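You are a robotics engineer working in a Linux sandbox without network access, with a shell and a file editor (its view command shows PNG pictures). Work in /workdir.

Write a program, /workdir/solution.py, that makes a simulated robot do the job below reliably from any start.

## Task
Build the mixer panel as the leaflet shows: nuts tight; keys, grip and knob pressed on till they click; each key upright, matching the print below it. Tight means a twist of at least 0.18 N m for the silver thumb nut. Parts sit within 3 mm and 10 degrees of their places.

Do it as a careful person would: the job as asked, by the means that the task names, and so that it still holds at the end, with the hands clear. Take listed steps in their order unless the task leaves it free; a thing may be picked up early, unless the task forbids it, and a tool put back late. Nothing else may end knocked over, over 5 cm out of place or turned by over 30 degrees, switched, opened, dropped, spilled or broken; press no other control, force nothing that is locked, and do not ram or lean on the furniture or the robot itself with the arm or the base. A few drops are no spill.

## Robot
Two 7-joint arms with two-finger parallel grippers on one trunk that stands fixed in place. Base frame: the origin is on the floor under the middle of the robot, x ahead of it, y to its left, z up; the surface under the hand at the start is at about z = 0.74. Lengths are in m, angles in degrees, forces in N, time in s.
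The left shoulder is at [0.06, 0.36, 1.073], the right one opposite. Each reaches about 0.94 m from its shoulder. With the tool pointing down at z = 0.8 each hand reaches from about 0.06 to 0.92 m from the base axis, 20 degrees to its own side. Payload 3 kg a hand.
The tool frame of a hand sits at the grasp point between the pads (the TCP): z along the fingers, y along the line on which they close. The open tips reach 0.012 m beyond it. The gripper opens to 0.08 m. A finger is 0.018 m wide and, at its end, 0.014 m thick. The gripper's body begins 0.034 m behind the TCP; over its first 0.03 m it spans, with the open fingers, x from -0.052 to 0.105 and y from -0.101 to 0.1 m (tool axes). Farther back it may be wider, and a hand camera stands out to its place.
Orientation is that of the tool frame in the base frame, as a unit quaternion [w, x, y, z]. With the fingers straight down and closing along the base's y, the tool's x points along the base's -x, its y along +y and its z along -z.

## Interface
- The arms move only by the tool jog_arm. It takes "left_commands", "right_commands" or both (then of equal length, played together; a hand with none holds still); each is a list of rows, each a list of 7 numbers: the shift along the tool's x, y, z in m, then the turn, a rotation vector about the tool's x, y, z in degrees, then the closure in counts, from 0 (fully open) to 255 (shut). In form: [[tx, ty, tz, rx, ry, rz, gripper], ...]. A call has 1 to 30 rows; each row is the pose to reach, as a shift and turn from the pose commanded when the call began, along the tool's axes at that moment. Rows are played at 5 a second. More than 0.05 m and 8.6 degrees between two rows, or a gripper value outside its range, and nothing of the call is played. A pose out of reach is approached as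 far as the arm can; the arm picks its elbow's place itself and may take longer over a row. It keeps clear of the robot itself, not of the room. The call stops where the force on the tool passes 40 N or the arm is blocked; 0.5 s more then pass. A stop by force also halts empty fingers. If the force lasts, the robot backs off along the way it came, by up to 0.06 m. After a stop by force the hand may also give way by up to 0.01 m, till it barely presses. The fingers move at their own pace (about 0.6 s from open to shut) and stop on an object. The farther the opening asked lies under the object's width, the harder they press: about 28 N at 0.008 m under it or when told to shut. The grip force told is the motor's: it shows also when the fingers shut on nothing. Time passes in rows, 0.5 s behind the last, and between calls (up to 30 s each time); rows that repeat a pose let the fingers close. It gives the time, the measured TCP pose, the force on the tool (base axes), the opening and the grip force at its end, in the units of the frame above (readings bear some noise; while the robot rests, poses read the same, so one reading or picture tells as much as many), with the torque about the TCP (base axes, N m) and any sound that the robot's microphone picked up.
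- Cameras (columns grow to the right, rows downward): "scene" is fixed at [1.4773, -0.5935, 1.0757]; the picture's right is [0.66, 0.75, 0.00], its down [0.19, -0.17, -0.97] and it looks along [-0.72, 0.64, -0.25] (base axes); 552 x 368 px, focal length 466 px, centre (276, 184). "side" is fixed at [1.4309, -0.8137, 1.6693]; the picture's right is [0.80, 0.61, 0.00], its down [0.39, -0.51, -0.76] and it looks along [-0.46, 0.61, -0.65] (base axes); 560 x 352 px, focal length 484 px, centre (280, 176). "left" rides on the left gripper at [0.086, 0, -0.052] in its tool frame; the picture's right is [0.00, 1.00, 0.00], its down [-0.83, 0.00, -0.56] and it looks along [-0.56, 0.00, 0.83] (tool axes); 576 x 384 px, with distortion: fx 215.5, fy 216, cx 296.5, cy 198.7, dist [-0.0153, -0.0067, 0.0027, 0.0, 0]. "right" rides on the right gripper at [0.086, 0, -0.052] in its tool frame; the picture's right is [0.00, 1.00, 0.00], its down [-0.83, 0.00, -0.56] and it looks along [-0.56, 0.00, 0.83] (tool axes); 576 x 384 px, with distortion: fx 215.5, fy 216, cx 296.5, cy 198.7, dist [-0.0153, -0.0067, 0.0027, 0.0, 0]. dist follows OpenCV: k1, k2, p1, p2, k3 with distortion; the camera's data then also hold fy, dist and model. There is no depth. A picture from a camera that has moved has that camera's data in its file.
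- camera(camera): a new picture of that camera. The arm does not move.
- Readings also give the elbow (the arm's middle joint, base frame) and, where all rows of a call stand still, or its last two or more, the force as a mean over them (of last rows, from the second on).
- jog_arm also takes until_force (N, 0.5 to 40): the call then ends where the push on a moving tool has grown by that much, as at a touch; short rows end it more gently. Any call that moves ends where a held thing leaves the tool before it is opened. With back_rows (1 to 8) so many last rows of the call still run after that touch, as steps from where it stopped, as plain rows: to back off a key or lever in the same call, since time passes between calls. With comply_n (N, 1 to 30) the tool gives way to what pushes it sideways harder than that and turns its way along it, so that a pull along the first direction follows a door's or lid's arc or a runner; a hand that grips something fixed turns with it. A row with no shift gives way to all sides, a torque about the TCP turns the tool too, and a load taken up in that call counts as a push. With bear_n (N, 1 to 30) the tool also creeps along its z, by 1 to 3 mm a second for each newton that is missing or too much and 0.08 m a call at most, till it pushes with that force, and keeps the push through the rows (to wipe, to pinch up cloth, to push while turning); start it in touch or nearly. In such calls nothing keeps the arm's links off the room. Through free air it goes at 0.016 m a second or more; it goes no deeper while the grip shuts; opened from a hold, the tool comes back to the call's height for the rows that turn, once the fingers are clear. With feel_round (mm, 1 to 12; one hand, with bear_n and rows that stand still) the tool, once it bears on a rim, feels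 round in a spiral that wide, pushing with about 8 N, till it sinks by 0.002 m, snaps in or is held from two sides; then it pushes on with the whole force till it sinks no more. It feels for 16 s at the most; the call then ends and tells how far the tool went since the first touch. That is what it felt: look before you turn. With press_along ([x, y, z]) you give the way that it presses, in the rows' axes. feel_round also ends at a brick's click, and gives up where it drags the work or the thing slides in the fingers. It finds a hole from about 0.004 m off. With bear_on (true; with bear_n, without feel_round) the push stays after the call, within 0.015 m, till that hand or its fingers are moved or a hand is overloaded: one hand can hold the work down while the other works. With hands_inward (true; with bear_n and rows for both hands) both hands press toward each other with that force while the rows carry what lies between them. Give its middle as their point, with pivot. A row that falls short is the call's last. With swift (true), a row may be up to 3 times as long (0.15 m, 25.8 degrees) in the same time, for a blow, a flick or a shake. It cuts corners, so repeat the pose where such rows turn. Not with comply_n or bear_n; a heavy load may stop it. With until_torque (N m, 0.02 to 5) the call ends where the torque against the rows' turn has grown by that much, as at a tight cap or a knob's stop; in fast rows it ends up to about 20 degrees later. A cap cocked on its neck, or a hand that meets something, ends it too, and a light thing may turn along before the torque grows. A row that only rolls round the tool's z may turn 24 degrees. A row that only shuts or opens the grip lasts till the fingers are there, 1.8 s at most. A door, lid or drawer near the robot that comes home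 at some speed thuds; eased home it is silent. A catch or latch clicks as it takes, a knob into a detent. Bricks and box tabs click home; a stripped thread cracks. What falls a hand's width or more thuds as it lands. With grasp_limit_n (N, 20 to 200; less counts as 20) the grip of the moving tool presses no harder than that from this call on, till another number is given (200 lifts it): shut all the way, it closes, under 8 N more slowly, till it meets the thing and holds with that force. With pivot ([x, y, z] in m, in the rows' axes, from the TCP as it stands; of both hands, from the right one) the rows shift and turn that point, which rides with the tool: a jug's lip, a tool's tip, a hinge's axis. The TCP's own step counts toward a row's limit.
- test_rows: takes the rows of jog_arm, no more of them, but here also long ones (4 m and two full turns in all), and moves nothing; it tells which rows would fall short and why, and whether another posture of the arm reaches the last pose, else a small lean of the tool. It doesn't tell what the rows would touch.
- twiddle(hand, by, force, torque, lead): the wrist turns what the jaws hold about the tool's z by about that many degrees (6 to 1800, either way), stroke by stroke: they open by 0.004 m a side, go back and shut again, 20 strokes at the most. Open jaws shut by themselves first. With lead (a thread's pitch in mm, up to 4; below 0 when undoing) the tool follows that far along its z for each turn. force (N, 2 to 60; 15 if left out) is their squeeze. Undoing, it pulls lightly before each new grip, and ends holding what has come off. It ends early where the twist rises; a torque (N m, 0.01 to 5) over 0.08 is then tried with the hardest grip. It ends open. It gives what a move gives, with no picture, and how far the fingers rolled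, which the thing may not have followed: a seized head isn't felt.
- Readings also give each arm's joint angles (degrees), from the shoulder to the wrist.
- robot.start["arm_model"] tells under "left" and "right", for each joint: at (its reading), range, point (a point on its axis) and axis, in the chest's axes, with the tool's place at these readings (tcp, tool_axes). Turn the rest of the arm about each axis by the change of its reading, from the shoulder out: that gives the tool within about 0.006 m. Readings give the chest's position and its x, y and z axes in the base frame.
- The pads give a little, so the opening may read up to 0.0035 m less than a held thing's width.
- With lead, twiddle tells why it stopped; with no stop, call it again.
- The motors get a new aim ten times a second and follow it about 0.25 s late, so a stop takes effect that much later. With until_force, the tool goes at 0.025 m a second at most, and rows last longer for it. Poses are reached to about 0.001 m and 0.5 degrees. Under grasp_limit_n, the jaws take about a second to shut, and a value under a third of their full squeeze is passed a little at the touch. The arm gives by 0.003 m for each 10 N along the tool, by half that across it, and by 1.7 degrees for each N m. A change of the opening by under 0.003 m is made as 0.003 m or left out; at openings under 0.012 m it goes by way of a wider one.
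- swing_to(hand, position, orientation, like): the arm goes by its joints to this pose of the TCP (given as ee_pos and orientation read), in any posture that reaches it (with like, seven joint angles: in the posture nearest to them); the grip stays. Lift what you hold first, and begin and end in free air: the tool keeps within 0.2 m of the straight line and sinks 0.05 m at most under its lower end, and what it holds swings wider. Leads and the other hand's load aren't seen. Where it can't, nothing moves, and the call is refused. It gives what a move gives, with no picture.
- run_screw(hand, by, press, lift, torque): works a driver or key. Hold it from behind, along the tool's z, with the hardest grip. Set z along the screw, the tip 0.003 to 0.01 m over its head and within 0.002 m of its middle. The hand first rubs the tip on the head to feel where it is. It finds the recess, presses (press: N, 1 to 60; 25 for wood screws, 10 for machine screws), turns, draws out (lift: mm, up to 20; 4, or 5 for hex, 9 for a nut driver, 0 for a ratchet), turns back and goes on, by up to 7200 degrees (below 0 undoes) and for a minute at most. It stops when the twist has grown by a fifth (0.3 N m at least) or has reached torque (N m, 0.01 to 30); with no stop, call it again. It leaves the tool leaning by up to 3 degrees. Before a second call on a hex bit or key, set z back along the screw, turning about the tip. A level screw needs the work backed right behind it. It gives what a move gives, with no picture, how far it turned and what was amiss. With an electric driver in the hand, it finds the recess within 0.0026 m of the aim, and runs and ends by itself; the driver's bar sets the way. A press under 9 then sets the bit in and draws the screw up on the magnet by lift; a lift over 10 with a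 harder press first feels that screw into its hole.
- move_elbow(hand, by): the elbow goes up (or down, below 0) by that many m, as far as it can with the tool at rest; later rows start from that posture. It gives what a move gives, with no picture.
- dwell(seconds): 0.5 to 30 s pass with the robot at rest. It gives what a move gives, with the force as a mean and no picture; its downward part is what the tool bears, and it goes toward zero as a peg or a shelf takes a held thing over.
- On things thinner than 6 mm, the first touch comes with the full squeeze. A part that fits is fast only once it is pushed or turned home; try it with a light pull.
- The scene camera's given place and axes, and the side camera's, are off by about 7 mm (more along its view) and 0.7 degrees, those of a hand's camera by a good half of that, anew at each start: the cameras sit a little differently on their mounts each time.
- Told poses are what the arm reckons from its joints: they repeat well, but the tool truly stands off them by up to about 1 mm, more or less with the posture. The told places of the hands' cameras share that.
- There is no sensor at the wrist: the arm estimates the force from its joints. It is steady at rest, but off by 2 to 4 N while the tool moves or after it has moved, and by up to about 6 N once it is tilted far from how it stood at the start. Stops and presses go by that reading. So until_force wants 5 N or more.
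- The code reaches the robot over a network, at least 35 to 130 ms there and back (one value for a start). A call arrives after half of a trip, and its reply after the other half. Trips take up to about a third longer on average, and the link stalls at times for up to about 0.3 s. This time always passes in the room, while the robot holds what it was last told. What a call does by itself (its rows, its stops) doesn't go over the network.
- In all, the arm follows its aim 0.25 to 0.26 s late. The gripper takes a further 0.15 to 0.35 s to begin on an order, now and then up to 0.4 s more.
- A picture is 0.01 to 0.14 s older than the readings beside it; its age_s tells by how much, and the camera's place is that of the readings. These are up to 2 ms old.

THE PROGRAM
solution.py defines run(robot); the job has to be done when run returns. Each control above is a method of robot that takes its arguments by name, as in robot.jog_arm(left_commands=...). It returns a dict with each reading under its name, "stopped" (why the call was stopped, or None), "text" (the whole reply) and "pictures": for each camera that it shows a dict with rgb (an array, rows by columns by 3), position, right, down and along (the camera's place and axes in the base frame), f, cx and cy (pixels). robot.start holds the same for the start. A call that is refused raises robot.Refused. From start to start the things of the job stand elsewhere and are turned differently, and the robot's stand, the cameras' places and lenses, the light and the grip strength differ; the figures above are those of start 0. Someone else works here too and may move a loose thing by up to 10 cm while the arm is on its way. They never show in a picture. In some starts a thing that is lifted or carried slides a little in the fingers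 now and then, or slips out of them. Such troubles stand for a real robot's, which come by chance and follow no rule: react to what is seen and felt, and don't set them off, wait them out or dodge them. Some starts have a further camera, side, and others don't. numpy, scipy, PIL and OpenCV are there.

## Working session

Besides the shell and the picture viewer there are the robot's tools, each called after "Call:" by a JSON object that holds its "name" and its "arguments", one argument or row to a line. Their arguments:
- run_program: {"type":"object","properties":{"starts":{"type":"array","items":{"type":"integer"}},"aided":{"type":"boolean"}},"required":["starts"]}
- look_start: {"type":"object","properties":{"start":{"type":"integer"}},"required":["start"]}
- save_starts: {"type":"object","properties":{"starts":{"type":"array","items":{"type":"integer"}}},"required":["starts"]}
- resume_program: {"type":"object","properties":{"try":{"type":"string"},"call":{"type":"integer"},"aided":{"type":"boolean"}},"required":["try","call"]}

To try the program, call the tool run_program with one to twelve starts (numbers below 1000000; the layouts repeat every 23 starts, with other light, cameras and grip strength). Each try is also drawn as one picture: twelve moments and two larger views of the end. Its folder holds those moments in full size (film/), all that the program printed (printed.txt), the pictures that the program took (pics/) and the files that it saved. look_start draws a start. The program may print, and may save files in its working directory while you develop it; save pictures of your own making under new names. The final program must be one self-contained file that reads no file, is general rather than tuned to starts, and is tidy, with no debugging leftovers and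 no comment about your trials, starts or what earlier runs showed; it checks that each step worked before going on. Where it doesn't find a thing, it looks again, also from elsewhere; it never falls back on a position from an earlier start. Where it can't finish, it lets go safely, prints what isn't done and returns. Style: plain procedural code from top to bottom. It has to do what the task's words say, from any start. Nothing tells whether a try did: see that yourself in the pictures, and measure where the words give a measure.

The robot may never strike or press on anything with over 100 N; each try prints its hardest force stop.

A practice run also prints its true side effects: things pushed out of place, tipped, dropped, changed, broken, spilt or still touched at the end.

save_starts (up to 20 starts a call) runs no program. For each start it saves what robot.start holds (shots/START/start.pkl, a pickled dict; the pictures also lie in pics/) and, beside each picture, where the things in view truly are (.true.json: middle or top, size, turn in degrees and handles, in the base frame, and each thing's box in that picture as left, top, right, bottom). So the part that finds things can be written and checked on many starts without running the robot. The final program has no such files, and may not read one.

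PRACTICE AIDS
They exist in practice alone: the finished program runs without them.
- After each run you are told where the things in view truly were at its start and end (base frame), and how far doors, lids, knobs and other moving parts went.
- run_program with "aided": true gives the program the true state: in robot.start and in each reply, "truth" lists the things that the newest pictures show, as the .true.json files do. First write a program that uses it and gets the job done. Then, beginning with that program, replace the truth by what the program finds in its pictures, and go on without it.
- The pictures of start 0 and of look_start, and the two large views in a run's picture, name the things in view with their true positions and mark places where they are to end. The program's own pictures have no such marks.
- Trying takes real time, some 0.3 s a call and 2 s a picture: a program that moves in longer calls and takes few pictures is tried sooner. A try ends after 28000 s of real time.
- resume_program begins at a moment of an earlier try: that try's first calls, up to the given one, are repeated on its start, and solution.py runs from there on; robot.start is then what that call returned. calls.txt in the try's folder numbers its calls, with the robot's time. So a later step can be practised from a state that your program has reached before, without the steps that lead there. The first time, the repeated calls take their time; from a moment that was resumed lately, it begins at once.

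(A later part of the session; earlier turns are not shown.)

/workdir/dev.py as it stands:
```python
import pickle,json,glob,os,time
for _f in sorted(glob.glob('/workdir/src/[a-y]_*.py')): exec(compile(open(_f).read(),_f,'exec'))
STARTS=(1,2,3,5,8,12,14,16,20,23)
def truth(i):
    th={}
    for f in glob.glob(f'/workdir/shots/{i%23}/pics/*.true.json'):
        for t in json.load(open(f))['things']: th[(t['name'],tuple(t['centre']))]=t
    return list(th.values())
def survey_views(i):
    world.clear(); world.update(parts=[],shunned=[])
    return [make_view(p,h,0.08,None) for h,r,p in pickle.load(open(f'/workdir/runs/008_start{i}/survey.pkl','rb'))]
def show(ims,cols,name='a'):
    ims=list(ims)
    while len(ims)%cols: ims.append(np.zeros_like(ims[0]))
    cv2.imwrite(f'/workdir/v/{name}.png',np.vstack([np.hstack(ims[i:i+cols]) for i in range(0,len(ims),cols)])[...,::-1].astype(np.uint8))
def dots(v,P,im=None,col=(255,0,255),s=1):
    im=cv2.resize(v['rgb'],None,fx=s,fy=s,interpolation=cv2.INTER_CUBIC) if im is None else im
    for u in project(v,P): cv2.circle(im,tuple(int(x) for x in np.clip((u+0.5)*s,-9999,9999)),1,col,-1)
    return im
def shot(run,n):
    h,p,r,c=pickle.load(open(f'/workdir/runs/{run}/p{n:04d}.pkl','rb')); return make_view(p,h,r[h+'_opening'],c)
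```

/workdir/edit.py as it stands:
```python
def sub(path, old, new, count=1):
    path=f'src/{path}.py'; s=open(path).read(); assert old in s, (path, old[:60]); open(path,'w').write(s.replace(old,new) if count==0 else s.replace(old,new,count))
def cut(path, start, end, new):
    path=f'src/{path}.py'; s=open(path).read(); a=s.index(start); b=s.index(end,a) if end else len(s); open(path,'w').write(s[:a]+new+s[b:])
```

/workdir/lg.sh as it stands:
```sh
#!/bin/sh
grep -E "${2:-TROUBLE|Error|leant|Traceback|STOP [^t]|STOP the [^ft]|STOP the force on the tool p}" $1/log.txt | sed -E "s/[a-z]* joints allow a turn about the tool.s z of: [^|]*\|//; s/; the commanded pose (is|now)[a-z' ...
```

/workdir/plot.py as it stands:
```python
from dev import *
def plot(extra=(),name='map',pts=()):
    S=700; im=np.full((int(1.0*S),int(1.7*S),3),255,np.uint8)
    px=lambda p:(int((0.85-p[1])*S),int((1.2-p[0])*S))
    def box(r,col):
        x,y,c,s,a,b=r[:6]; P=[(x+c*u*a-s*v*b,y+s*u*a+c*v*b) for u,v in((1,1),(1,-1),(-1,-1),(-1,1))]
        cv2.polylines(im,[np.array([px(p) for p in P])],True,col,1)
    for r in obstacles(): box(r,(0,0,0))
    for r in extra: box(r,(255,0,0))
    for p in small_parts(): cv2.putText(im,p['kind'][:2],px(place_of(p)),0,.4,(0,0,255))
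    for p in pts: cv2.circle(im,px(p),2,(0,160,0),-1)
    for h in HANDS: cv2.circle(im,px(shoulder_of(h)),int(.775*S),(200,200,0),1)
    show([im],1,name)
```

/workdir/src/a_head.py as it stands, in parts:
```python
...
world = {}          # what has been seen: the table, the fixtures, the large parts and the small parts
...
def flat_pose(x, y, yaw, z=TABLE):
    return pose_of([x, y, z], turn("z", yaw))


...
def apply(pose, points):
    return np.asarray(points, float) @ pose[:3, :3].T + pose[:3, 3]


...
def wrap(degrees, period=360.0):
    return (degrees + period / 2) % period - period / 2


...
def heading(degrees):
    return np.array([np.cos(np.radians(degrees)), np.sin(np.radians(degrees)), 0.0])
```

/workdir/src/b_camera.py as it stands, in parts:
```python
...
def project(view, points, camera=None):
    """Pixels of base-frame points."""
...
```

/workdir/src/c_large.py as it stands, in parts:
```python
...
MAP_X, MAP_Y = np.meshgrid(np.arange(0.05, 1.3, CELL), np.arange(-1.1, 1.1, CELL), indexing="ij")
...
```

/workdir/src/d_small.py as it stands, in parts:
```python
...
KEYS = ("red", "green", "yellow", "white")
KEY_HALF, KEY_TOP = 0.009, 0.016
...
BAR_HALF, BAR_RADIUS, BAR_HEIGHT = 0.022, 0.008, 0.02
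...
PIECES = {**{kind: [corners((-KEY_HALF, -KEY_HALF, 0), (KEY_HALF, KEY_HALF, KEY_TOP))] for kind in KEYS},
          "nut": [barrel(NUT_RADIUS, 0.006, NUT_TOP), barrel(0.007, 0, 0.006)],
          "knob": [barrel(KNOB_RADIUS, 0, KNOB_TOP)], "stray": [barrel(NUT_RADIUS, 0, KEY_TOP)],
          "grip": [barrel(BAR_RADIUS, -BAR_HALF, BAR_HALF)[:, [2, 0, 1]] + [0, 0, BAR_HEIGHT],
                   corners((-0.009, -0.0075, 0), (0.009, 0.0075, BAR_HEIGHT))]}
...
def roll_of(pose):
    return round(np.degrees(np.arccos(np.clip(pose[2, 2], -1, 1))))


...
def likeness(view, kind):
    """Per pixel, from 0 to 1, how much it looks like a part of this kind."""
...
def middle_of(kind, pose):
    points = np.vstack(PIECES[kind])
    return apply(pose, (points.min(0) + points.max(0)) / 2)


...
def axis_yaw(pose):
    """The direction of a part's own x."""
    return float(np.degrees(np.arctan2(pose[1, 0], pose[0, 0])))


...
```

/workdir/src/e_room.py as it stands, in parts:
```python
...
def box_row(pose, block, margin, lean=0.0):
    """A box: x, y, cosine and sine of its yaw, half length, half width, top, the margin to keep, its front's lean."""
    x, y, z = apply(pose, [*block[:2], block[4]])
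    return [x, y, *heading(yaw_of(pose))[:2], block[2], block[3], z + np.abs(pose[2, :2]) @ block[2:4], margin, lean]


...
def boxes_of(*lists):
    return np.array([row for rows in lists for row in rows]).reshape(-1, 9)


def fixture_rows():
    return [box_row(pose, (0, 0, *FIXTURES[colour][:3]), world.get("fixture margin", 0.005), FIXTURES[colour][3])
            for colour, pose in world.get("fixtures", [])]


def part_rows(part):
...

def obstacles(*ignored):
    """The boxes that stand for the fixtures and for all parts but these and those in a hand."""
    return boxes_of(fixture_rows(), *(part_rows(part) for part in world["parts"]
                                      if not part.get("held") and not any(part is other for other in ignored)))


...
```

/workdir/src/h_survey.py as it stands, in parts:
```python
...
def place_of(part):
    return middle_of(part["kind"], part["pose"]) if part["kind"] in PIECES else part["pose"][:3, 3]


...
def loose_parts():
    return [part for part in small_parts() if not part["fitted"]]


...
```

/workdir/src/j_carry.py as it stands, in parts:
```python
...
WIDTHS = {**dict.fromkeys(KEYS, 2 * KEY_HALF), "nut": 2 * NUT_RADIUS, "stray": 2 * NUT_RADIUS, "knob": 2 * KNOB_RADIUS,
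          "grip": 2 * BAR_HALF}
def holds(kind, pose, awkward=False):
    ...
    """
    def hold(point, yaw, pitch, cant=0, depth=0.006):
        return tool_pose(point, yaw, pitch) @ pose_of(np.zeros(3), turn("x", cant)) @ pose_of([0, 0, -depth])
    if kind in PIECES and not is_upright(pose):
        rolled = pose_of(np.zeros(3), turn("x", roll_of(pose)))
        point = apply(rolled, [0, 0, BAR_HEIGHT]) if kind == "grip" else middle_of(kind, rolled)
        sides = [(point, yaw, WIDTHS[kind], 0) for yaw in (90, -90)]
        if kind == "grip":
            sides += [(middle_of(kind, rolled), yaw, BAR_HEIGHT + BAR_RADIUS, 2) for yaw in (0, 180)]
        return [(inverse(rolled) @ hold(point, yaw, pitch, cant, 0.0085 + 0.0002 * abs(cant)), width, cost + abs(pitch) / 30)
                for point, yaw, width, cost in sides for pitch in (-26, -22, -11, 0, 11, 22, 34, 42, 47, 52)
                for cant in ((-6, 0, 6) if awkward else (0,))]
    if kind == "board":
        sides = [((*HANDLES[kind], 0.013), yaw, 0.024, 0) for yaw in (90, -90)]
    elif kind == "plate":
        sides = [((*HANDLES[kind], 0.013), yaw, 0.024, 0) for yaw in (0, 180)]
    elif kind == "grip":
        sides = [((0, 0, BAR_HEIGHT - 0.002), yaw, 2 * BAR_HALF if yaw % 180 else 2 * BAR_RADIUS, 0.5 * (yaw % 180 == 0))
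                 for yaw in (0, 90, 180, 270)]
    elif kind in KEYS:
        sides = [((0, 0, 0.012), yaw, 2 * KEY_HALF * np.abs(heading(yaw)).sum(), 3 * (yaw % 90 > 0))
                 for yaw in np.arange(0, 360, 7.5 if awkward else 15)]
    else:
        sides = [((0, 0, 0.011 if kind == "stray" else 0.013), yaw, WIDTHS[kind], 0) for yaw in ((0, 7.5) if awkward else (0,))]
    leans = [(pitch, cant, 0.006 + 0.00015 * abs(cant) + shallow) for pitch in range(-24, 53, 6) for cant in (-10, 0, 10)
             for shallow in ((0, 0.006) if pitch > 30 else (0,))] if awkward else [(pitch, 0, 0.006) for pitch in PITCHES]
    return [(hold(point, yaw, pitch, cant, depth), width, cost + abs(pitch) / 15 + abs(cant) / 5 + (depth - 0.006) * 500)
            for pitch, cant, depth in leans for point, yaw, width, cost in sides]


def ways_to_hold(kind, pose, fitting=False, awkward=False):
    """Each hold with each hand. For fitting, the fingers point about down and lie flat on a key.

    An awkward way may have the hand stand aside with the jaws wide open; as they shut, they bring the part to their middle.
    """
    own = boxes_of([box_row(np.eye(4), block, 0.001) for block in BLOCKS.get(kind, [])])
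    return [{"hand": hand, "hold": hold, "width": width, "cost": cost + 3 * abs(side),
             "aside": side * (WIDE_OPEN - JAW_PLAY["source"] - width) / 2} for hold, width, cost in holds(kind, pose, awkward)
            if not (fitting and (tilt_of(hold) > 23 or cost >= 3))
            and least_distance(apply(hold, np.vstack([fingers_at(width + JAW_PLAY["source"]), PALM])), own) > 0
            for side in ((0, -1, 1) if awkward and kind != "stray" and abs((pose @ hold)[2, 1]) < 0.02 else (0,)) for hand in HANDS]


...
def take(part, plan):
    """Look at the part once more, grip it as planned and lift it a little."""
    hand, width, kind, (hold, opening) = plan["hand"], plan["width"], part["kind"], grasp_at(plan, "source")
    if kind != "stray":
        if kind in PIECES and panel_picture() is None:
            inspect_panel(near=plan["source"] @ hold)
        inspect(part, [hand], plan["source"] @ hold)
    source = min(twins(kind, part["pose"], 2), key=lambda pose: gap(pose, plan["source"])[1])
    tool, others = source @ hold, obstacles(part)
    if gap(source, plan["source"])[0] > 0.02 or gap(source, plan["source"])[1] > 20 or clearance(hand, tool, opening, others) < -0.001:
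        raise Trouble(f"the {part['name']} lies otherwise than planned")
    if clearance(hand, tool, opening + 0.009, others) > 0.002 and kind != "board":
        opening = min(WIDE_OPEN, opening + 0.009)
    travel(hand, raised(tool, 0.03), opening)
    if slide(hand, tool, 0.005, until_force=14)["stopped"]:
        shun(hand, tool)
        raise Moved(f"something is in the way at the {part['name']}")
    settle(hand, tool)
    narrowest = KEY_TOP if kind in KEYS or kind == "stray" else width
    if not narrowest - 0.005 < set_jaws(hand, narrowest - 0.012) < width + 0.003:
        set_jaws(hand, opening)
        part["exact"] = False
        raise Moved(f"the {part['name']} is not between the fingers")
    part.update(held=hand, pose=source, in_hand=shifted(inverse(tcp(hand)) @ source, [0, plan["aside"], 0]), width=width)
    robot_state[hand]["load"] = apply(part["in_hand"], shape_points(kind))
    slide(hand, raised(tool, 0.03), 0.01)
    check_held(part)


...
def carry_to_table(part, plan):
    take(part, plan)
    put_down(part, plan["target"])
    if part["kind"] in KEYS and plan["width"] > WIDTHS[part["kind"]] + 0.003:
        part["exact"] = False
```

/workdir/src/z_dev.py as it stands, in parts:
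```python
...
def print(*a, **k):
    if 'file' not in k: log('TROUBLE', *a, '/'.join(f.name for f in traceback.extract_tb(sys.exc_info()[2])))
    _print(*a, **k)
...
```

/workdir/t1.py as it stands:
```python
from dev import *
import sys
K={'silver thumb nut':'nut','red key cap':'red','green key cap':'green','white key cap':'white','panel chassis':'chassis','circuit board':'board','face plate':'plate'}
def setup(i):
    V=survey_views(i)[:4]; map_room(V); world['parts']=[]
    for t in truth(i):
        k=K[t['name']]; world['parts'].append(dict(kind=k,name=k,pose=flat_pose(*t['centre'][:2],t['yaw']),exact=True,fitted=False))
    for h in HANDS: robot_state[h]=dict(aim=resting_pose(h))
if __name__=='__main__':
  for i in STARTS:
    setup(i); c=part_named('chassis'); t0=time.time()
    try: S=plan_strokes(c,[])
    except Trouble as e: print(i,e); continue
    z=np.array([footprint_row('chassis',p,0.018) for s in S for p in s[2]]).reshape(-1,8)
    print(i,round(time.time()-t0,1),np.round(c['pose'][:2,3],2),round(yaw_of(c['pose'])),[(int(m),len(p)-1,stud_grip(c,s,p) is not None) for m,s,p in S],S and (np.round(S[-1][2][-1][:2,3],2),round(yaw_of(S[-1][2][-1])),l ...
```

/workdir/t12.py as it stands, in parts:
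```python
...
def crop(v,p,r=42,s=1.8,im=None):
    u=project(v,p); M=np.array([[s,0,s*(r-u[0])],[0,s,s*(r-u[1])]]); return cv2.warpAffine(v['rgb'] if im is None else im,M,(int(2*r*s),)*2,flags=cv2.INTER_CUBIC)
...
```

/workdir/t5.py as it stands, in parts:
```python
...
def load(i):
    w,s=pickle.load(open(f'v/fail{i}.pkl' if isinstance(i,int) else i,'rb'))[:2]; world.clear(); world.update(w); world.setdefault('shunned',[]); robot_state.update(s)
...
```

Call:
{"name": "run_program", "arguments": {
  "starts": [4]
}}

```text
start 4: the program ran to its end; ended at 52 s after 25 calls; force stops 3, the hardest at 76 N; side effects: rig bench stock was pushed out of place; picture: runs/023_start4/film.png
truly, at the start (base frame, m): panel chassis middle [0.506, -0.232, 0.76], turned 177.0 degrees; circuit board middle [0.518, 0.089, 0.763], turned 104.0 degrees; face plate middle [0.679, -0.664, 0.752], turned -82.0 degrees; silver thumb nut middle [0.678, -0.354, 0.748], turned -18.0 degrees; silver thumb nut middle [0.619, -0.351, 0.748], turned 152.0 degrees; silver thumb nut middle [0.497, -0.428, 0.748], turned -134.0 degrees; silver thumb nut middle [0.781, -0.364, 0.748], turned -54.0 degrees; red key cap middle [0.751, 0.075, 0.748], turned -149.0 degrees; red key cap middle [0.702, 0.319, 0.748], turned -34.0 degrees; red key cap middle [0.795, -0.199, 0.748], turned 82.0 degrees; red key cap middle [0.777, 0.294, 0.748], turned -88.0 degrees; green key cap middle [0.696, -0.257, 0.748], turned 10.0 degrees; green key cap middle [0.746, -0.111, 0.748], turned -139.0 degrees; green key cap middle [0.838, 0.134, 0.748], turned -138.0 degrees; green key cap middle [0.833, -0.007, 0.748], turned -163.0 degrees; white key cap middle [0.796, 0.032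, 0.748], turned -180.0 degrees
truly, at the end (base frame, m): panel chassis middle [0.506, -0.232, 0.76], turned 177.0 degrees; circuit board middle [0.518, 0.089, 0.763], turned 104.0 degrees; face plate middle [0.679, -0.664, 0.752], turned -82.0 degrees; silver thumb nut middle [0.678, -0.354, 0.748], turned -18.0 degrees; silver thumb nut middle [0.619, -0.351, 0.748], turned 152.0 degrees; silver thumb nut middle [0.497, -0.428, 0.748], turned -134.0 degrees; silver thumb nut middle [0.781, -0.364, 0.748], turned -54.0 degrees; red key cap middle [0.751, 0.075, 0.748], turned -149.0 degrees; red key cap middle [0.702, 0.319, 0.748], turned -34.0 degrees; red key cap middle [0.795, -0.199, 0.748], turned 82.0 degrees; red key cap middle [0.777, 0.294, 0.748], turned -88.0 degrees; green key cap middle [0.696, -0.257, 0.748], turned 10.0 degrees; green key cap middle [0.746, -0.111, 0.748], turned -139.0 degrees; green key cap middle [0.838, 0.134, 0.748], turned -138.0 degrees; green key cap middle [0.833, -0.007, 0.748], turned -163.0 degrees; white key cap middle [0.796, 0.032, 0.748], turned -180.0 degrees
go 0.55 -130 off 0.5 sw 3 model -1 [-18, 23, 1, 135, -2, 22, -145] 8.8 None
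  swing off 0.5 sw 4 model -1 [-18, 23, 1, 135, -2, 22, -144] 9.6 None
  up off 0.2 sw 4 model -1 [-18, 19, 2, 135, -2, 26, -145] 11.8 None
  down off 0.1 sw 5 model -1 [-18, 23, 2, 135, -2, 22, -144] 14.1 None
go 0.55 70 off 0.2 sw -92 model -1 [15, 34, -26, 130, 39, 23, 27] 22.3 None
  swing off 0.4 sw -3 model 0 [-15, 30, -1, 133, 2, 17, 53] 24.0 None
  up off 0.2 sw -4 model 0 [-15, 25, -1, 134, 2, 21, 53] 26.2 None
  down off 0.6 sw -4 model 1 [-15, 30, -1, 133, 2, 17, 53] 28.4 None
go 0.6 -120 off 0.4 sw 78 model 9 [-35, 36, 18, 123, -52, 21, -93] 36.4 None
  swing off 0.3 sw 15 model 9 [-15, 34, -1, 126, -26, 14, -110] 37.9 None
  up off 0.6 sw 17 model 6 [-16, 30, 1, 128, -26, 18, -112] 40.1 None
  down off 0.2 sw 16 model 9 [-15, 34, -1, 126, -27, 15, -110] 42.3 None
go 0.8 -140 off 0.0 sw 32 model 5 [-24, 57, 8, 79, -28, 27, -138] 47.0 stopped in row 3 (left hand): the force on the tool passed its limit at 76 N (the readings are from after the stop); the commanded pose is now the measured one
  swing off 1.2 sw 11 model 4 [-18, 57, 1, 79, -15, 26, -146] 48.4 stopped (left hand): the force on the tool passed its limit at 43 N (the readings are from after the stop); the commanded pose is now the measured one
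  up off 2.3 sw 8 model 5 [-17, 56, 0, 81, -16, 26, -144] 49.8 None
  down off 0.0 sw 10 model 5 [-18, 57, 0, 80, -16, 26, -145] 51.4 stopped in row 5 (left hand): the force on the tool passed its limit at 47 N (the readings are from after the stop); the commanded pose is now the measured one
```

```bash
cd /workdir && cat runs/023_start4/printed.txt; grep -A1 swing_to runs/023_start4/log.txt | cut -c1-400 | head -8
```

```text
go 0.55 -130 off 0.5 sw 3 model -1 [-18, 23, 1, 135, -2, 22, -145] 8.8 None
  swing off 0.5 sw 4 model -1 [-18, 23, 1, 135, -2, 22, -144] 9.6 None
  up off 0.2 sw 4 model -1 [-18, 19, 2, 135, -2, 26, -145] 11.8 None
  down off 0.1 sw 5 model -1 [-18, 23, 2, 135, -2, 22, -144] 14.1 None
go 0.55 70 off 0.2 sw -92 model -1 [15, 34, -26, 130, 39, 23, 27] 22.3 None
  swing off 0.4 sw -3 model 0 [-15, 30, -1, 133, 2, 17, 53] 24.0 None
  up off 0.2 sw -4 model 0 [-15, 25, -1, 134, 2, 21, 53] 26.2 None
  down off 0.6 sw -4 model 1 [-15, 30, -1, 133, 2, 17, 53] 28.4 None
go 0.6 -120 off 0.4 sw 78 model 9 [-35, 36, 18, 123, -52, 21, -93] 36.4 None
  swing off 0.3 sw 15 model 9 [-15, 34, -1, 126, -26, 14, -110] 37.9 None
  up off 0.6 sw 17 model 6 [-16, 30, 1, 128, -26, 18, -112] 40.1 None
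  down off 0.2 sw 16 model 9 [-15, 34, -1, 126, -27, 15, -110] 42.3 None
go 0.8 -140 off 0.0 sw 32 model 5 [-24, 57, 8, 79, -28, 27, -138] 47.0 stopped in row 3 (left hand): the force on the tool passed its limit at 76 N (the readings are from after the stop); the commanded pose is now the measured one
  swing off 1.2 sw 11 model 4 [-18, 57, 1, 79, -15, 26, -146] 48.4 stopped (left hand): the force on the tool passed its limit at 43 N (the readings are from after the stop); the commanded pose is now the measured one
  up off 2.3 sw 8 model 5 [-17, 56, 0, 81, -16, 26, -144] 49.8 None
  down off 0.0 sw 10 model 5 [-18, 57, 0, 80, -16, 26, -145] 51.4 stopped in row 5 (left hand): the force on the tool passed its limit at 47 N (the readings are from after the stop); the commanded pose is now the measured one
[4 9s] swing_to left 0 _run_module_as_main/_run_code/<module> {'position': [0.55, 0.5, 0.8], 'orientation': [0.0, 0.9063077870366499, 0.42261826174069944, 0.0], 'like': [-15.945395900922858, 23.1, 0.0, 134.7, -2.964406045316626e-15, 22.64695567643284, -145.94539590092288]} [549.6, 500.1, 800.2] F [0.0, -0.9, -0.5] o 0.08 0.0  
       
--
[10 22s] swing_to left 0 _run_module_as_main/_run_code/<module> {'position': [0.55, 0.5, 0.757], 'orientation': [0.0, -0.573576436351046, 0.8191520442889919, 0.0], 'like': [-15.945395900922858, 34.1, 0.0, 130.5, 1.213394778450047e-16, 17.658990450981594, 54.05460409907715]} [550.3, 500.1, 757.3] F [-0.2, 0.8, -2.5] o 0.08 0.1  
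       
--
[16 36s] swing_to left 0 _run_module_as_main/_run_code/<module> {'position': [0.6, 0.5, 0.757], 'orientation': [-0.04357787137382909, 0.8627299156628209, 0.4980973490458729, 0.07547908730517332], 'like': [-15.50238431999668, 36.4, 0.0, 123.3, -23.700091736512352, 13.936306183532304, -112.29649177500299]} [599.9, 500.3, 757.0] F [0.4, 1.1, -0.4] o 0.08 0.0  
       
```

```bash
cd /workdir && python3 -c "
import cv2,glob,numpy as np,pickle
exec(open('dev.py').read())
f=sorted(glob.glob('runs/023_start4/film/*.png')); a=cv2.imread(f[-1]); b=cv2.imread('shots/4/pics/000_side.png')
h,p,r,c=pickle.load(open('runs/021_start4/p0004.pkl','rb')); h,q,r,c=pickle.load(open('runs/021_start4/p0006.pkl','rb'))
ims=[cv2.resize(i,(660,440)) for i in (a,b,p['rgb'][...,::-1],q['rgb'][...,::-1])]
cv2.imwrite('v/a.png',np.vstack([np.hstack(ims[:2]),np.hstack(ims[2:])]))
for f in sorted(glob.glob('runs/02[01]_start*/cp_1.pkl')):
    w=pickle.load(open(f,'rb'))[0]; t=w['inland']>0; print(f[5:-9],MAP_X[t].min().round(2),MAP_X[t].max().round(2),MAP_Y[t].min().round(2),MAP_Y[t].max().round(2),end=' | ')
"; sed -n 134,144p src/c_large.py; grep -n "MAP_X, MAP_Y =\|^CELL" -A1 src/*.py
```

```text
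020_start0 0.31 1.14 -0.52 0.74 | 020_start11 0.2 1.05 -0.62 0.64 | 020_start13 0.21 1.05 -0.53 0.74 | 020_start15 0.31 1.14 -0.67 0.59 | 020_start17 0.26 1.09 -0.62 0.63 | 020_start18 0.26 1.1 -0.62 0.64 | 020_start21 0.26 1.1 -0.67 0.58 | 020_start22 0.26 1.09 -0.57 0.68 | 021_start0 0.31 1.14 -0.52 0.74 | 021_start10 0.26 1.09 -0.47 0.78 | 021_start13 0.21 1.05 -0.53 0.74 | 021_start15 0.31 1.14 -0.67 0.59 | 021_start19 0.25 1.09 -0.84 0.42 | 021_start4 0.25 1.09 -0.84 0.42 | 021_start6 0.21 1.04 -0.62 0.64 | 021_start8 0.2 1.03 -0.79 0.47 | def spot_table(shares):
    """The cells of the table's top."""
    labels, count = ndimage.label(ndimage.binary_opening(shares["bare"] > 0.6, iterations=2))
    if not count:
        raise Trouble("the table is not in sight")
    cells = np.argwhere(labels == 1 + np.argmax(np.bincount(labels.ravel())[1:]))
    top = np.zeros(MAP_X.shape, np.uint8)
    box = cv2.boxPoints(cv2.minAreaRect(cells[:, ::-1].astype(np.float32)))
    return cv2.fillConvexPoly(top, box.round().astype(np.int32), 1) > 0


src/c_large.py:62:CELL = 0.005
src/c_large.py:63:MAP_X, MAP_Y = np.meshgrid(np.arange(0.05, 1.3, CELL), np.arange(-1.1, 1.1, CELL), indexing="ij")
src/c_large.py-64-COLOURS = ("table", "green", "pale", "dark", "red", "tan")
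```

View /workdir/v/a.png

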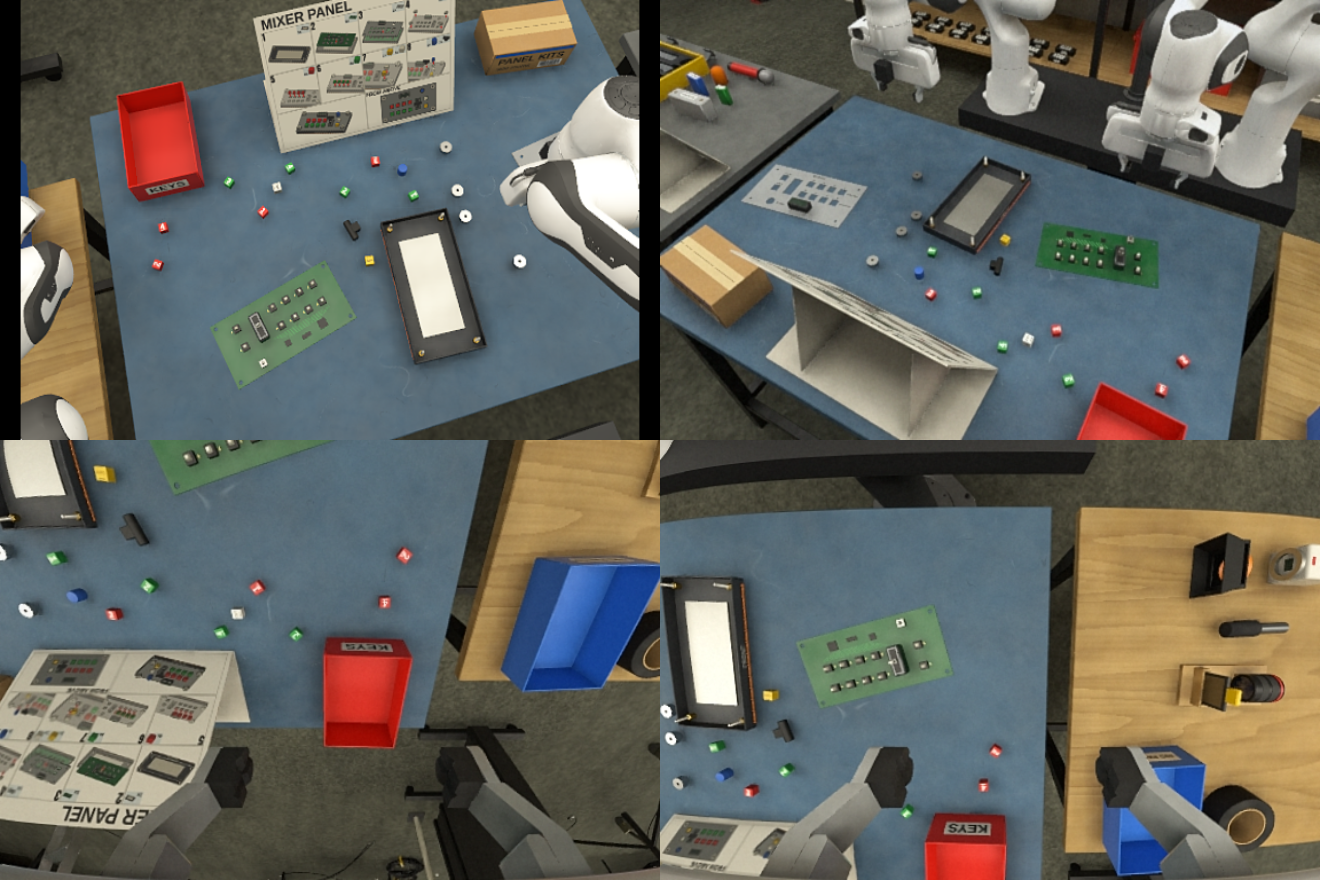

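```bash
cd /workdir && python3 - <<'E'
from edit import *
sub('e_room','''def obstacles(*ignored):
    """The boxes that stand for the fixtures and for all parts but these and those in a hand."""
    return boxes_of(fixture_rows(), *(part_rows(part) for part in world["parts"]
                                      if not part.get("held") and not any(part is other for other in ignored)))''','''def neighbour_rows():
    """Boxes to the left and right of the table, where other benches and their things may stand."""
    if "inland" not in world:
        return []
    top = MAP_Y[0, world["inland"].any(0)]
    return [box_row(flat_pose(0.8, y, 0), (0, 0, 0.6, 0.3, 0.15), 0) for y in (top.min() - 0.37, top.max() + 0.37)]


def obstacles(*ignored):
    """The boxes that stand for the room and for all parts but these and those in a hand."""
    return boxes_of(fixture_rows(), neighbour_rows(), *(part_rows(part) for part in world["parts"]
                                                        if not part.get("held") and not any(part is other for other in ignored)))''')
E
grep -n "class Mock" -A22 mock.py | head -50
```

```text
7:class Mock:
8-    Refused=RuntimeError
9-    def __init__(s): s.calls=0; s.t=0; s.pose={h:resting_pose(h) for h in HANDS}; s.open={h:.08 for h in HANDS}
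10-    def reply(s):
11-        r=dict(stopped=None,clock=s.t,text='')
12-        for h in HANDS:
13-            x,y,z,w=Rotation.from_matrix(s.pose[h][:3,:3]).as_quat(); a=posture(h,s.pose[h])
14-            r.update({h+'_ee_pos':s.pose[h][:3,3],h+'_orientation':[w,x,y,z],h+'_opening':s.open[h],h+'_elbow':a['elbow'] if a else np.zeros(3),h+'_wrist_force':[0,0,0],h+'_grip_force':0,h+'_joint angles':[0]*7})
15-        return r
16-    def jog_arm(s,**k):
17-        h='left' if 'left_commands' in k else 'right'; rows=np.array(k[h+'_commands']); s.calls+=1; s.t+=.2*len(rows)+.6
18-        d=np.diff(np.vstack([np.zeros(6),rows[:,:6]]),axis=0)
19-        assert np.linalg.norm(d[:,:3],axis=1).max()<=.05,'row too long'
20-        s.pose[h]=nudged(robot_state[h]['aim'],np.r_[rows[-1,:3],np.radians(rows[-1,3:6])])
21-        want=.08*(1-rows[-1,6]/255); st=[f.name for f in traceback.extract_stack()]
22-        s.open[h]=want
23-        if 'set_jaws' in st and 'take' in st or robot_state[h]['load'] is not None: s.open[h]=want+.0105
24-        return dict(s.reply(),heard='snap' if 'bear_n' in k else None)
25-def mock(i):
26-    setup(i); m=Mock(); world['shunned']=[]
27-    robot_state.update(robot=m,readings=m.reply())
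28-    for h in HANDS: robot_state[h].update(jaws=.08,load=None,correction=None,mounts=[],view=VIEW)
29-    return m
```

```bash
cd /workdir && (python3 t4.py 10 19 0 1 2 3 4 5 6 7 8 9 > v/m1.txt 2>&1 &) ; (python3 t4.py 11 12 13 14 15 16 17 18 20 21 22 > v/m2.txt 2>&1 &); ./lg.sh runs/021_start0 'TROUBLE|examine|take|put_down' 170 | tail -22; cat > t22.py <<'E'
from t5 import *
import plot
load('runs/021_start0/cp_end.pkl'); plot.plot(name='a')
print([(p['name'],roll_of(p['pose']),place_of(p).round(3).tolist(),round(axis_yaw(p['pose']))) for p in loose_parts()])
E
python3 t22.py
```

```text
[557 1755s] camera right g/examine/look_from/look
[557 1755s] >> examine ('green 3', 0, '[602.9, -356.6, 740.0] y45.1 t0.0') 5.9s
[559 1761s] camera right take/inspect_panel/look_from/look
[561 1764s] camera right take/inspect/look_from/look
[562 1764s] jog_arm right 3 g/take/travel  [604.4, -357.8, 787.7] F [-2.2, -1.2, 1.5] o 0.0459 0.0  
[563 1766s] jog_arm right 8 g/take/slide {'until_force': 14} [605.0, -357.1, 757.6] F [-2.1, 0.4, 2.2] o 0.0459 0.0  
[564 1769s] jog_arm right 2 take/settle/slide  [603.5, -357.4, 757.8] F [-1.1, 2.4, 3.7] o 0.0459 0.0  
[565 1770s] jog_arm right 3 g/take/set_jaws  [603.5, -357.4, 757.8] F [-1.3, 0.8, 1.6] o 0.0244 27.8  
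[566 1771s] jog_arm right 5 g/take/slide  [603.4, -356.8, 787.9] F [-2.3, -0.9, 0.7] o 0.0244 28.1  
[566 1773s] >> take ('green 3', 'right', 11, np.float64(7.0), [0.3, 0.4, 0.1, 3.1, -0.9, -6.9]) 18.7s
[567 1773s] jog_arm right 23 g/put_down/travel  [604.9, -357.2, 813.5] F [-0.9, -0.5, 0.3] o 0.004 0.1 STOP r3: the held thing left the tool{'stopped in row 3 (right hand
[567 1774s] TROUBLE the right hand was stopped on its way: r3: the held thing left the tool/press_on/bring_over/plan_small/set_aside/carry_to_table/put_down/travel
[580 1800s] jog_arm right 11 examine/look_from/travel  [670.7, -381.4, 819.8] F [-2.3, 0.9, 1.2] o 0.0799 0.0  
[581 1803s] move_elbow right 0 examine/look_from/travel {'by': 0.01173956085237049} [670.7, -382.0, 820.4] F [-1.5, 0.0, 2.0] o 0.0799 0.1  
[582 1804s] camera right g/examine/look_from/look
[582 1804s] >> examine ('green', 90, '[596.3, -355.3, 749.0] y-167.6 t90.0') 9.4s
[582 1804s] TROUBLE a green part can't be set upright press_on/next_part/set_upright
[591 1818s] TROUBLE a green part can't be set upright press_on/next_part/set_upright
[591 1818s] TROUBLE a green part can't be set upright press_on/next_part/set_upright
[600 1836s] TROUBLE a green part can't be set upright press_on/next_part/set_upright
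[600 1836s] TROUBLE a green part can't be set upright press_on/next_part/set_upright
[600 1836s] TROUBLE giving up. Not done: pressing on a green part, pressing on a yellow part, pressing on a white part, pressing on a knob part, pressing on a grip part. 
[('green', 90, [0.595, -0.347, 0.749], -168), (None, 0, [0.671, -0.19, 0.748], 0), (None, 0, [0.902, 0.15, 0.75], 0), ('grip', 90, [0.786, 0.354, 0.748], 90), ('white', 0, [0.665, -0.395, 0.748], -180)]
```

View /workdir/v/a.png

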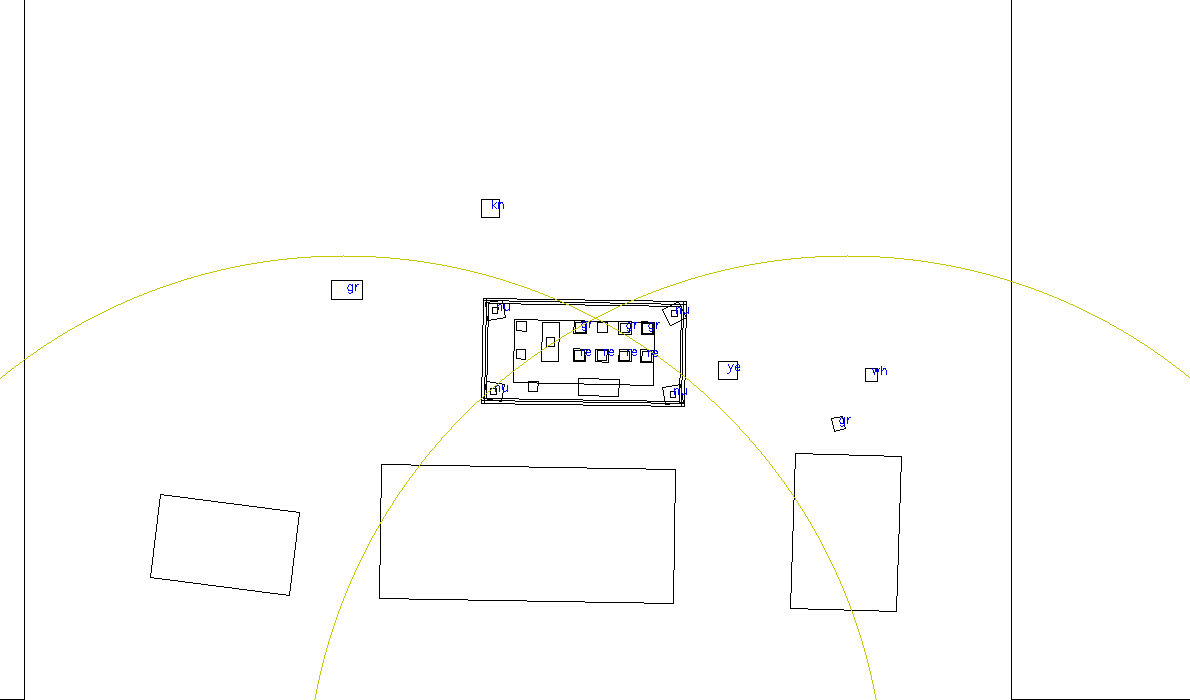

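```bash
cd /workdir && python3 - <<'E'
from edit import *
sub('j_carry','''            sides += [(middle_of(kind, rolled), yaw, BAR_HEIGHT + BAR_RADIUS, 2) for yaw in (0, 180)]
''','''            sides += [(middle_of(kind, rolled), yaw, BAR_HEIGHT + BAR_RADIUS, 2) for yaw in (0, 180)]
        elif awkward:
            sides = [(point, yaw, np.ptp(apply(rolled, np.vstack(PIECES[kind])) @ heading(yaw + 90)), abs(wrap(yaw, 90)) / 8)
                     for yaw in range(0, 360, 15)]
''')
sub('j_carry','''np.abs(heading(yaw)).sum(), 3 * (yaw % 90 > 0))
                 for yaw in np.arange(0, 360, 7.5 if awkward else 15)]''','''np.abs(heading(yaw)).sum(), 2 * (yaw % 90 > 0) + abs(wrap(yaw, 90)) / 15)
                 for yaw in np.arange(0, 360, 7.5 if awkward else 15) if awkward or yaw % 90 != 45]''')
sub('j_carry','''"cost": cost + 3 * abs(side),
''','''"cost": cost + 3 * abs(side),
             "rough": awkward or kind in KEYS and width > WIDTHS[kind] + 0.003,
''')
sub('j_carry','''    if part["kind"] in KEYS and plan["width"] > WIDTHS[part["kind"]] + 0.003:
        part["exact"] = False
''','''    if plan["rough"]:
        part["exact"] = False
''')
sub('j_carry','narrowest = KEY_TOP if kind in KEYS or kind == "stray" else width','narrowest = KEY_TOP if kind in KEYS or kind == "stray" or plan["rough"] else width')
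E
grep -n "plan_carry\|take(" src/k_shift.py | head; ./lg.sh runs/021_start19 'TROUBLE|>> |camera' 150 | awk -F'[][ ]' '$2>=195 && $2<=240' | cut -c1-150 | head -50
```

```text
452:        if plan_carry(part, part["pose"], [pose]) and plan_carry(part, pose, [target], True):
454:            plan = plan_carry(part, part["pose"], [pose])
464:        plan = plan_carry(part, part["pose"], [target], True)
[196 699s] >> put_down ('grip', '[725.3, -410.8, 748.0] y-0.1 t90.0') 9.8s
[198 702s] camera right take/inspect/look_from/look
[198 702s] >> measure_small ('nut', '[769.9, -322.6, 753.0] y-102.1 t90.0') 0.1s
[202 709s] >> take ('nut', 'right', 26, np.float64(2.1), [0.3, -0.0, -0.0, 1.2, 3.2, -2.1]) 10.4s
[204 714s] >> lower -0.1 3.2s
[206 717s] >> put_down ('nut', '[733.6, -320.3, 753.0] y-89.9 t90.0') 9.3s
[208 718s] camera right g/examine/look_from/look
[210 726s] camera right examine/side_look/look_from/look
[213 733s] camera right examine/side_look/look_from/look
[213 733s] >> measure_small ('nut', '[740.3, -318.4, 753.0] y-87.9 t90.0') 0.2s
[213 733s] >> examine ('nut', 90, '[740.3, -318.4, 753.0] y-87.9 t90.0') 20.7s
[215 739s] camera right take/inspect/look_from/look
[215 739s] TROUBLE a nut part is not where it was screw_on/put_nut_on/next_part/set_upright/stand_up/set_aside/carry_to_table/take/inspect/measure_sma
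[217 742s] camera right g/search/overview/look
[219 744s] camera right g/search/overview/look
[222 750s] camera left g/search/overview/look
[224 753s] camera left g/search/overview/look
[224 753s] >> search green green green green grip grip knob nut nut red red red red yellow 16.3s
[224 753s] >> plan_strokes [] 0.8s
[227 762s] camera right g/examine/look_from/look
[227 762s] >> measure_small ('nut', '[748.3, -609.0, 740.0] y-2.4 t0.0') 0.1s
[227 762s] >> examine ('nut', 0, '[748.3, -609.0, 740.0] y-2.4 t0.0') 11.2s
[229 770s] camera right bring_over/inspect_panel/look_from/look
[229 770s] >> measure_panel [489.4, -260.5, 740.0] y163.2 t0.0 0.0s
[231 775s] camera right take/inspect/look_from/look
[231 775s] >> measure_small ('nut', '[748.5, -609.1, 740.0] y6.1 t0.0') 0.1s
[237 784s] >> take ('nut', 'right', 0, np.float64(1.2), [0.1, -0.0, -0.5, 2.9, -5.6, -1.6]) 13.0s
```

```bash
cd /workdir && cat t12.py | head -20; ./lg.sh runs/021_start19 'TROUBLE|>> (exa|put|take|sea)' 170 | awk -F'[][ ]' '$2>=150 && $2<=197 || $2>240' | cut -c1-150 | head -60; cat > t23.py <<'E'
from dev import *
from t12 import crop
import glob
ims=[]
for n in (208,210,213,215,217,219):
    v=shot('021_start19',n); ims.append(crop(v,np.array([.735,-.319,.75])))
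show(ims,3)
E
python3 t23.py
```

```text
from t5 import *
import re
def shots(run):
    out=[]
    for l in open(f'runs/{run}/log.txt'):
        m=re.match(r'\[(\d+) \d+s\] SHOT (\w+) (\[.*\])',l)
        if m: out.append((int(m[1]),m[2],np.array(eval(m[3]))/1000))
    return out
def crop(v,p,r=42,s=1.8,im=None):
    u=project(v,p); M=np.array([[s,0,s*(r-u[0])],[0,s,s*(r-u[1])]]); return cv2.warpAffine(v['rgb'] if im is None else im,M,(int(2*r*s),)*2,flags=cv2.INTER_CUBIC)
if __name__=='__main__':
    ims=[]
    for run in ('019_start4','019_start14','019_start10'):
        load(f'runs/{run}/cp_2.pkl')
        for n,k,p in shots(run):
            im=crop(shot(run,n),p); cv2.putText(im,f'{run[9:]}:{n}',(2,12),0,.4,(255,255,0)); ims.append(im)
    print(len(ims)); show(ims,12)
[159 627s] >> examine ('nut', 0, '[772.0, -340.9, 740.0] y-0.4 t0.0') 14.6s
[169 644s] >> take ('nut', 'right', 0, np.float64(1.2), [0.1, 0.4, -0.1, 1.9, 8.0, -0.6]) 12.5s
[170 645s] TROUBLE the right hand was stopped on its way: r3: the held thing left the tool/screw_on/put_nut_on/bring_over/travel
[181 661s] >> search green green green green grip knob nut nut nut red red red red yellow 17.2s
[184 671s] >> examine ('nut', 90, '[770.0, -322.8, 753.0] y-102.1 t90.0') 14.0s
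[186 679s] >> examine ('grip', 90, '[788.9, -259.2, 748.0] y-14.1 t90.0') 10.2s
[192 692s] >> take ('grip', 'right', 0, np.float64(3.0), [0.2, -0.1, -0.2, 3.7, -4.1, -2.5]) 12.4s
[196 699s] >> put_down ('grip', '[725.3, -410.8, 748.0] y-0.1 t90.0') 9.8s
[255 974s] >> examine ('white', 0, '[898.3, 68.2, 740.0] y111.3 t0.0') 9.7s
[264 995s] >> search green green green green grip grip knob red red red red white yellow 22.3s
[332 1149s] TROUBLE no nut part is in sight screw_on/put_nut_on/next_part
[341 1165s] >> search green green green green grip grip grip knob knob red red red red red red red white yellow 19.2s
[413 1323s] TROUBLE no nut part is in sight screw_on/put_nut_on/next_part
[423 1338s] >> search green green green green green grip grip knob knob red red red red red red white yellow 18.1s
[432 1356s] >> search green green green green green grip grip knob knob red red red red red red white yellow 17.3s
[508 1535s] TROUBLE no nut part is in sight screw_on/put_nut_on/next_part
[517 1551s] >> search green green green green green green grip grip knob knob red red red red red red white yellow 18.4s
[595 1731s] TROUBLE no nut part is in sight screw_on/put_nut_on/next_part
[604 1745s] >> search green green green green green green grip grip knob knob red red red red red red red white yellow 17.8s
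[613 1762s] >> search green green green green green green grip grip grip knob knob red red red red red red red white yellow 20.1s
[687 1934s] TROUBLE no nut part is in sight screw_on/put_nut_on/next_part
[687 1934s] TROUBLE giving up. Not done: tightening nut 4, pressing on a red part, pressing on a red part, pressing on a red part, pressing on a red p
```

View /workdir/v/a.png

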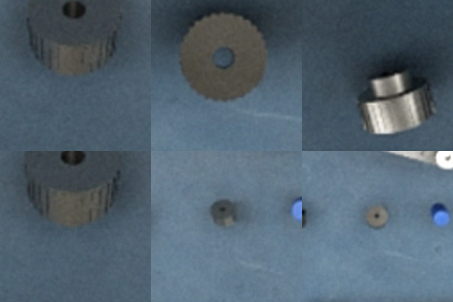

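```bash
cd /workdir && cat > t23.py <<'E'
from t5 import *
from t12 import crop
load('runs/021_start19/cp_5.pkl')
ims=[]
S=[(184,.77,-.323),(198,.77,-.323),(208,.738,-.319),(210,.738,-.319),(213,.738,-.319),(215,.738,-.319),(217,.735,-.319),(219,.735,-.319)]
V=[shot('021_start19',n) for n,_,_ in S]
for f in (lambda v:v['rgb'],lambda v:likeness(v,'nut'),lambda v:likeness(v,'grip')):
  for v,(n,x,y) in zip(V,S):
    im=f(v); im=im if im.ndim==3 else np.dstack([(im*255).astype(np.uint8)]*3)
    ims.append(crop(v,np.array([x,y,.753]),im=im))
show(ims,8)
for v,(n,x,y) in zip(V,S):
    u=project(v,np.array([x,y,.753])).round().astype(int); print(n,v['tint'][u[1]-6:u[1]+7:6,u[0]+4].round(2).tolist())
E
python3 t23.py; cat v/m1.txt v/m2.txt | cut -c1-260
```

```text
184 [[0.3700000047683716, 0.17000000178813934, 0.9100000262260437], [0.3499999940395355, 0.15000000596046448, 0.8999999761581421], [-0.0, -0.029999999329447746, -0.029999999329447746]]
198 [[0.3700000047683716, 0.17000000178813934, 0.8899999856948853], [0.3400000035762787, 0.15000000596046448, 0.8500000238418579], [0.019999999552965164, -0.009999999776482582, -0.029999999329447746]]
208 [[0.03999999910593033, 0.029999999329447746, -0.019999999552965164], [-0.029999999329447746, -0.009999999776482582, -0.0], [-0.009999999776482582, -0.019999999552965164, 0.009999999776482582]]
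210 [[0.46000000834465027, 0.20999999344348907, -0.20000000298023224], [0.47999998927116394, 0.23000000417232513, -0.25999999046325684], [0.23999999463558197, 0.10000000149011612, -0.1899999976158142]]
213 [[-0.009999999776482582, -0.029999999329447746, -0.6100000143051147], [0.3799999952316284, 0.15000000596046448, 0.20999999344348907], [0.41999998688697815, 0.1899999976158142, 0.6499999761581421]]
215 [[0.019999999552965164, 0.0, -0.019999999552965164], [-0.019999999552965164, -0.0, -0.0], [-0.0, -0.0, 0.029999999329447746]]
217 [[0.18000000715255737, 0.09000000357627869, -0.4099999964237213], [-0.0, 0.0, -0.10000000149011612], [-0.0, 0.009999999776482582, 0.0]]
219 [[0.3499999940395355, 0.15000000596046448, 0.019999999552965164], [0.05000000074505806, 0.019999999552965164, -0.07000000029802322], [0.009999999776482582, 0.0, 0.03999999910593033]]
10 [0.69 0.19] 93 calls 327 takes 26 37s boa2/5 red2/6 [no hand can bring the red 1 to its place;no hand can bring the red 1 to its place] red2/2 gre2/1 yel2/2 gri3/3
19 [ 0.49 -0.26] 164 calls 274 takes 22 26s cha0/1 red2/2 red2/4 [no hand can bring the red 3 to its place] whi2/2 gri2/3
11 [0.65 0.  ] -120 calls 330 takes 26 36s cha3/6 red2/2 red2/3 gre2/2 yel2/6 gri2/2
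```

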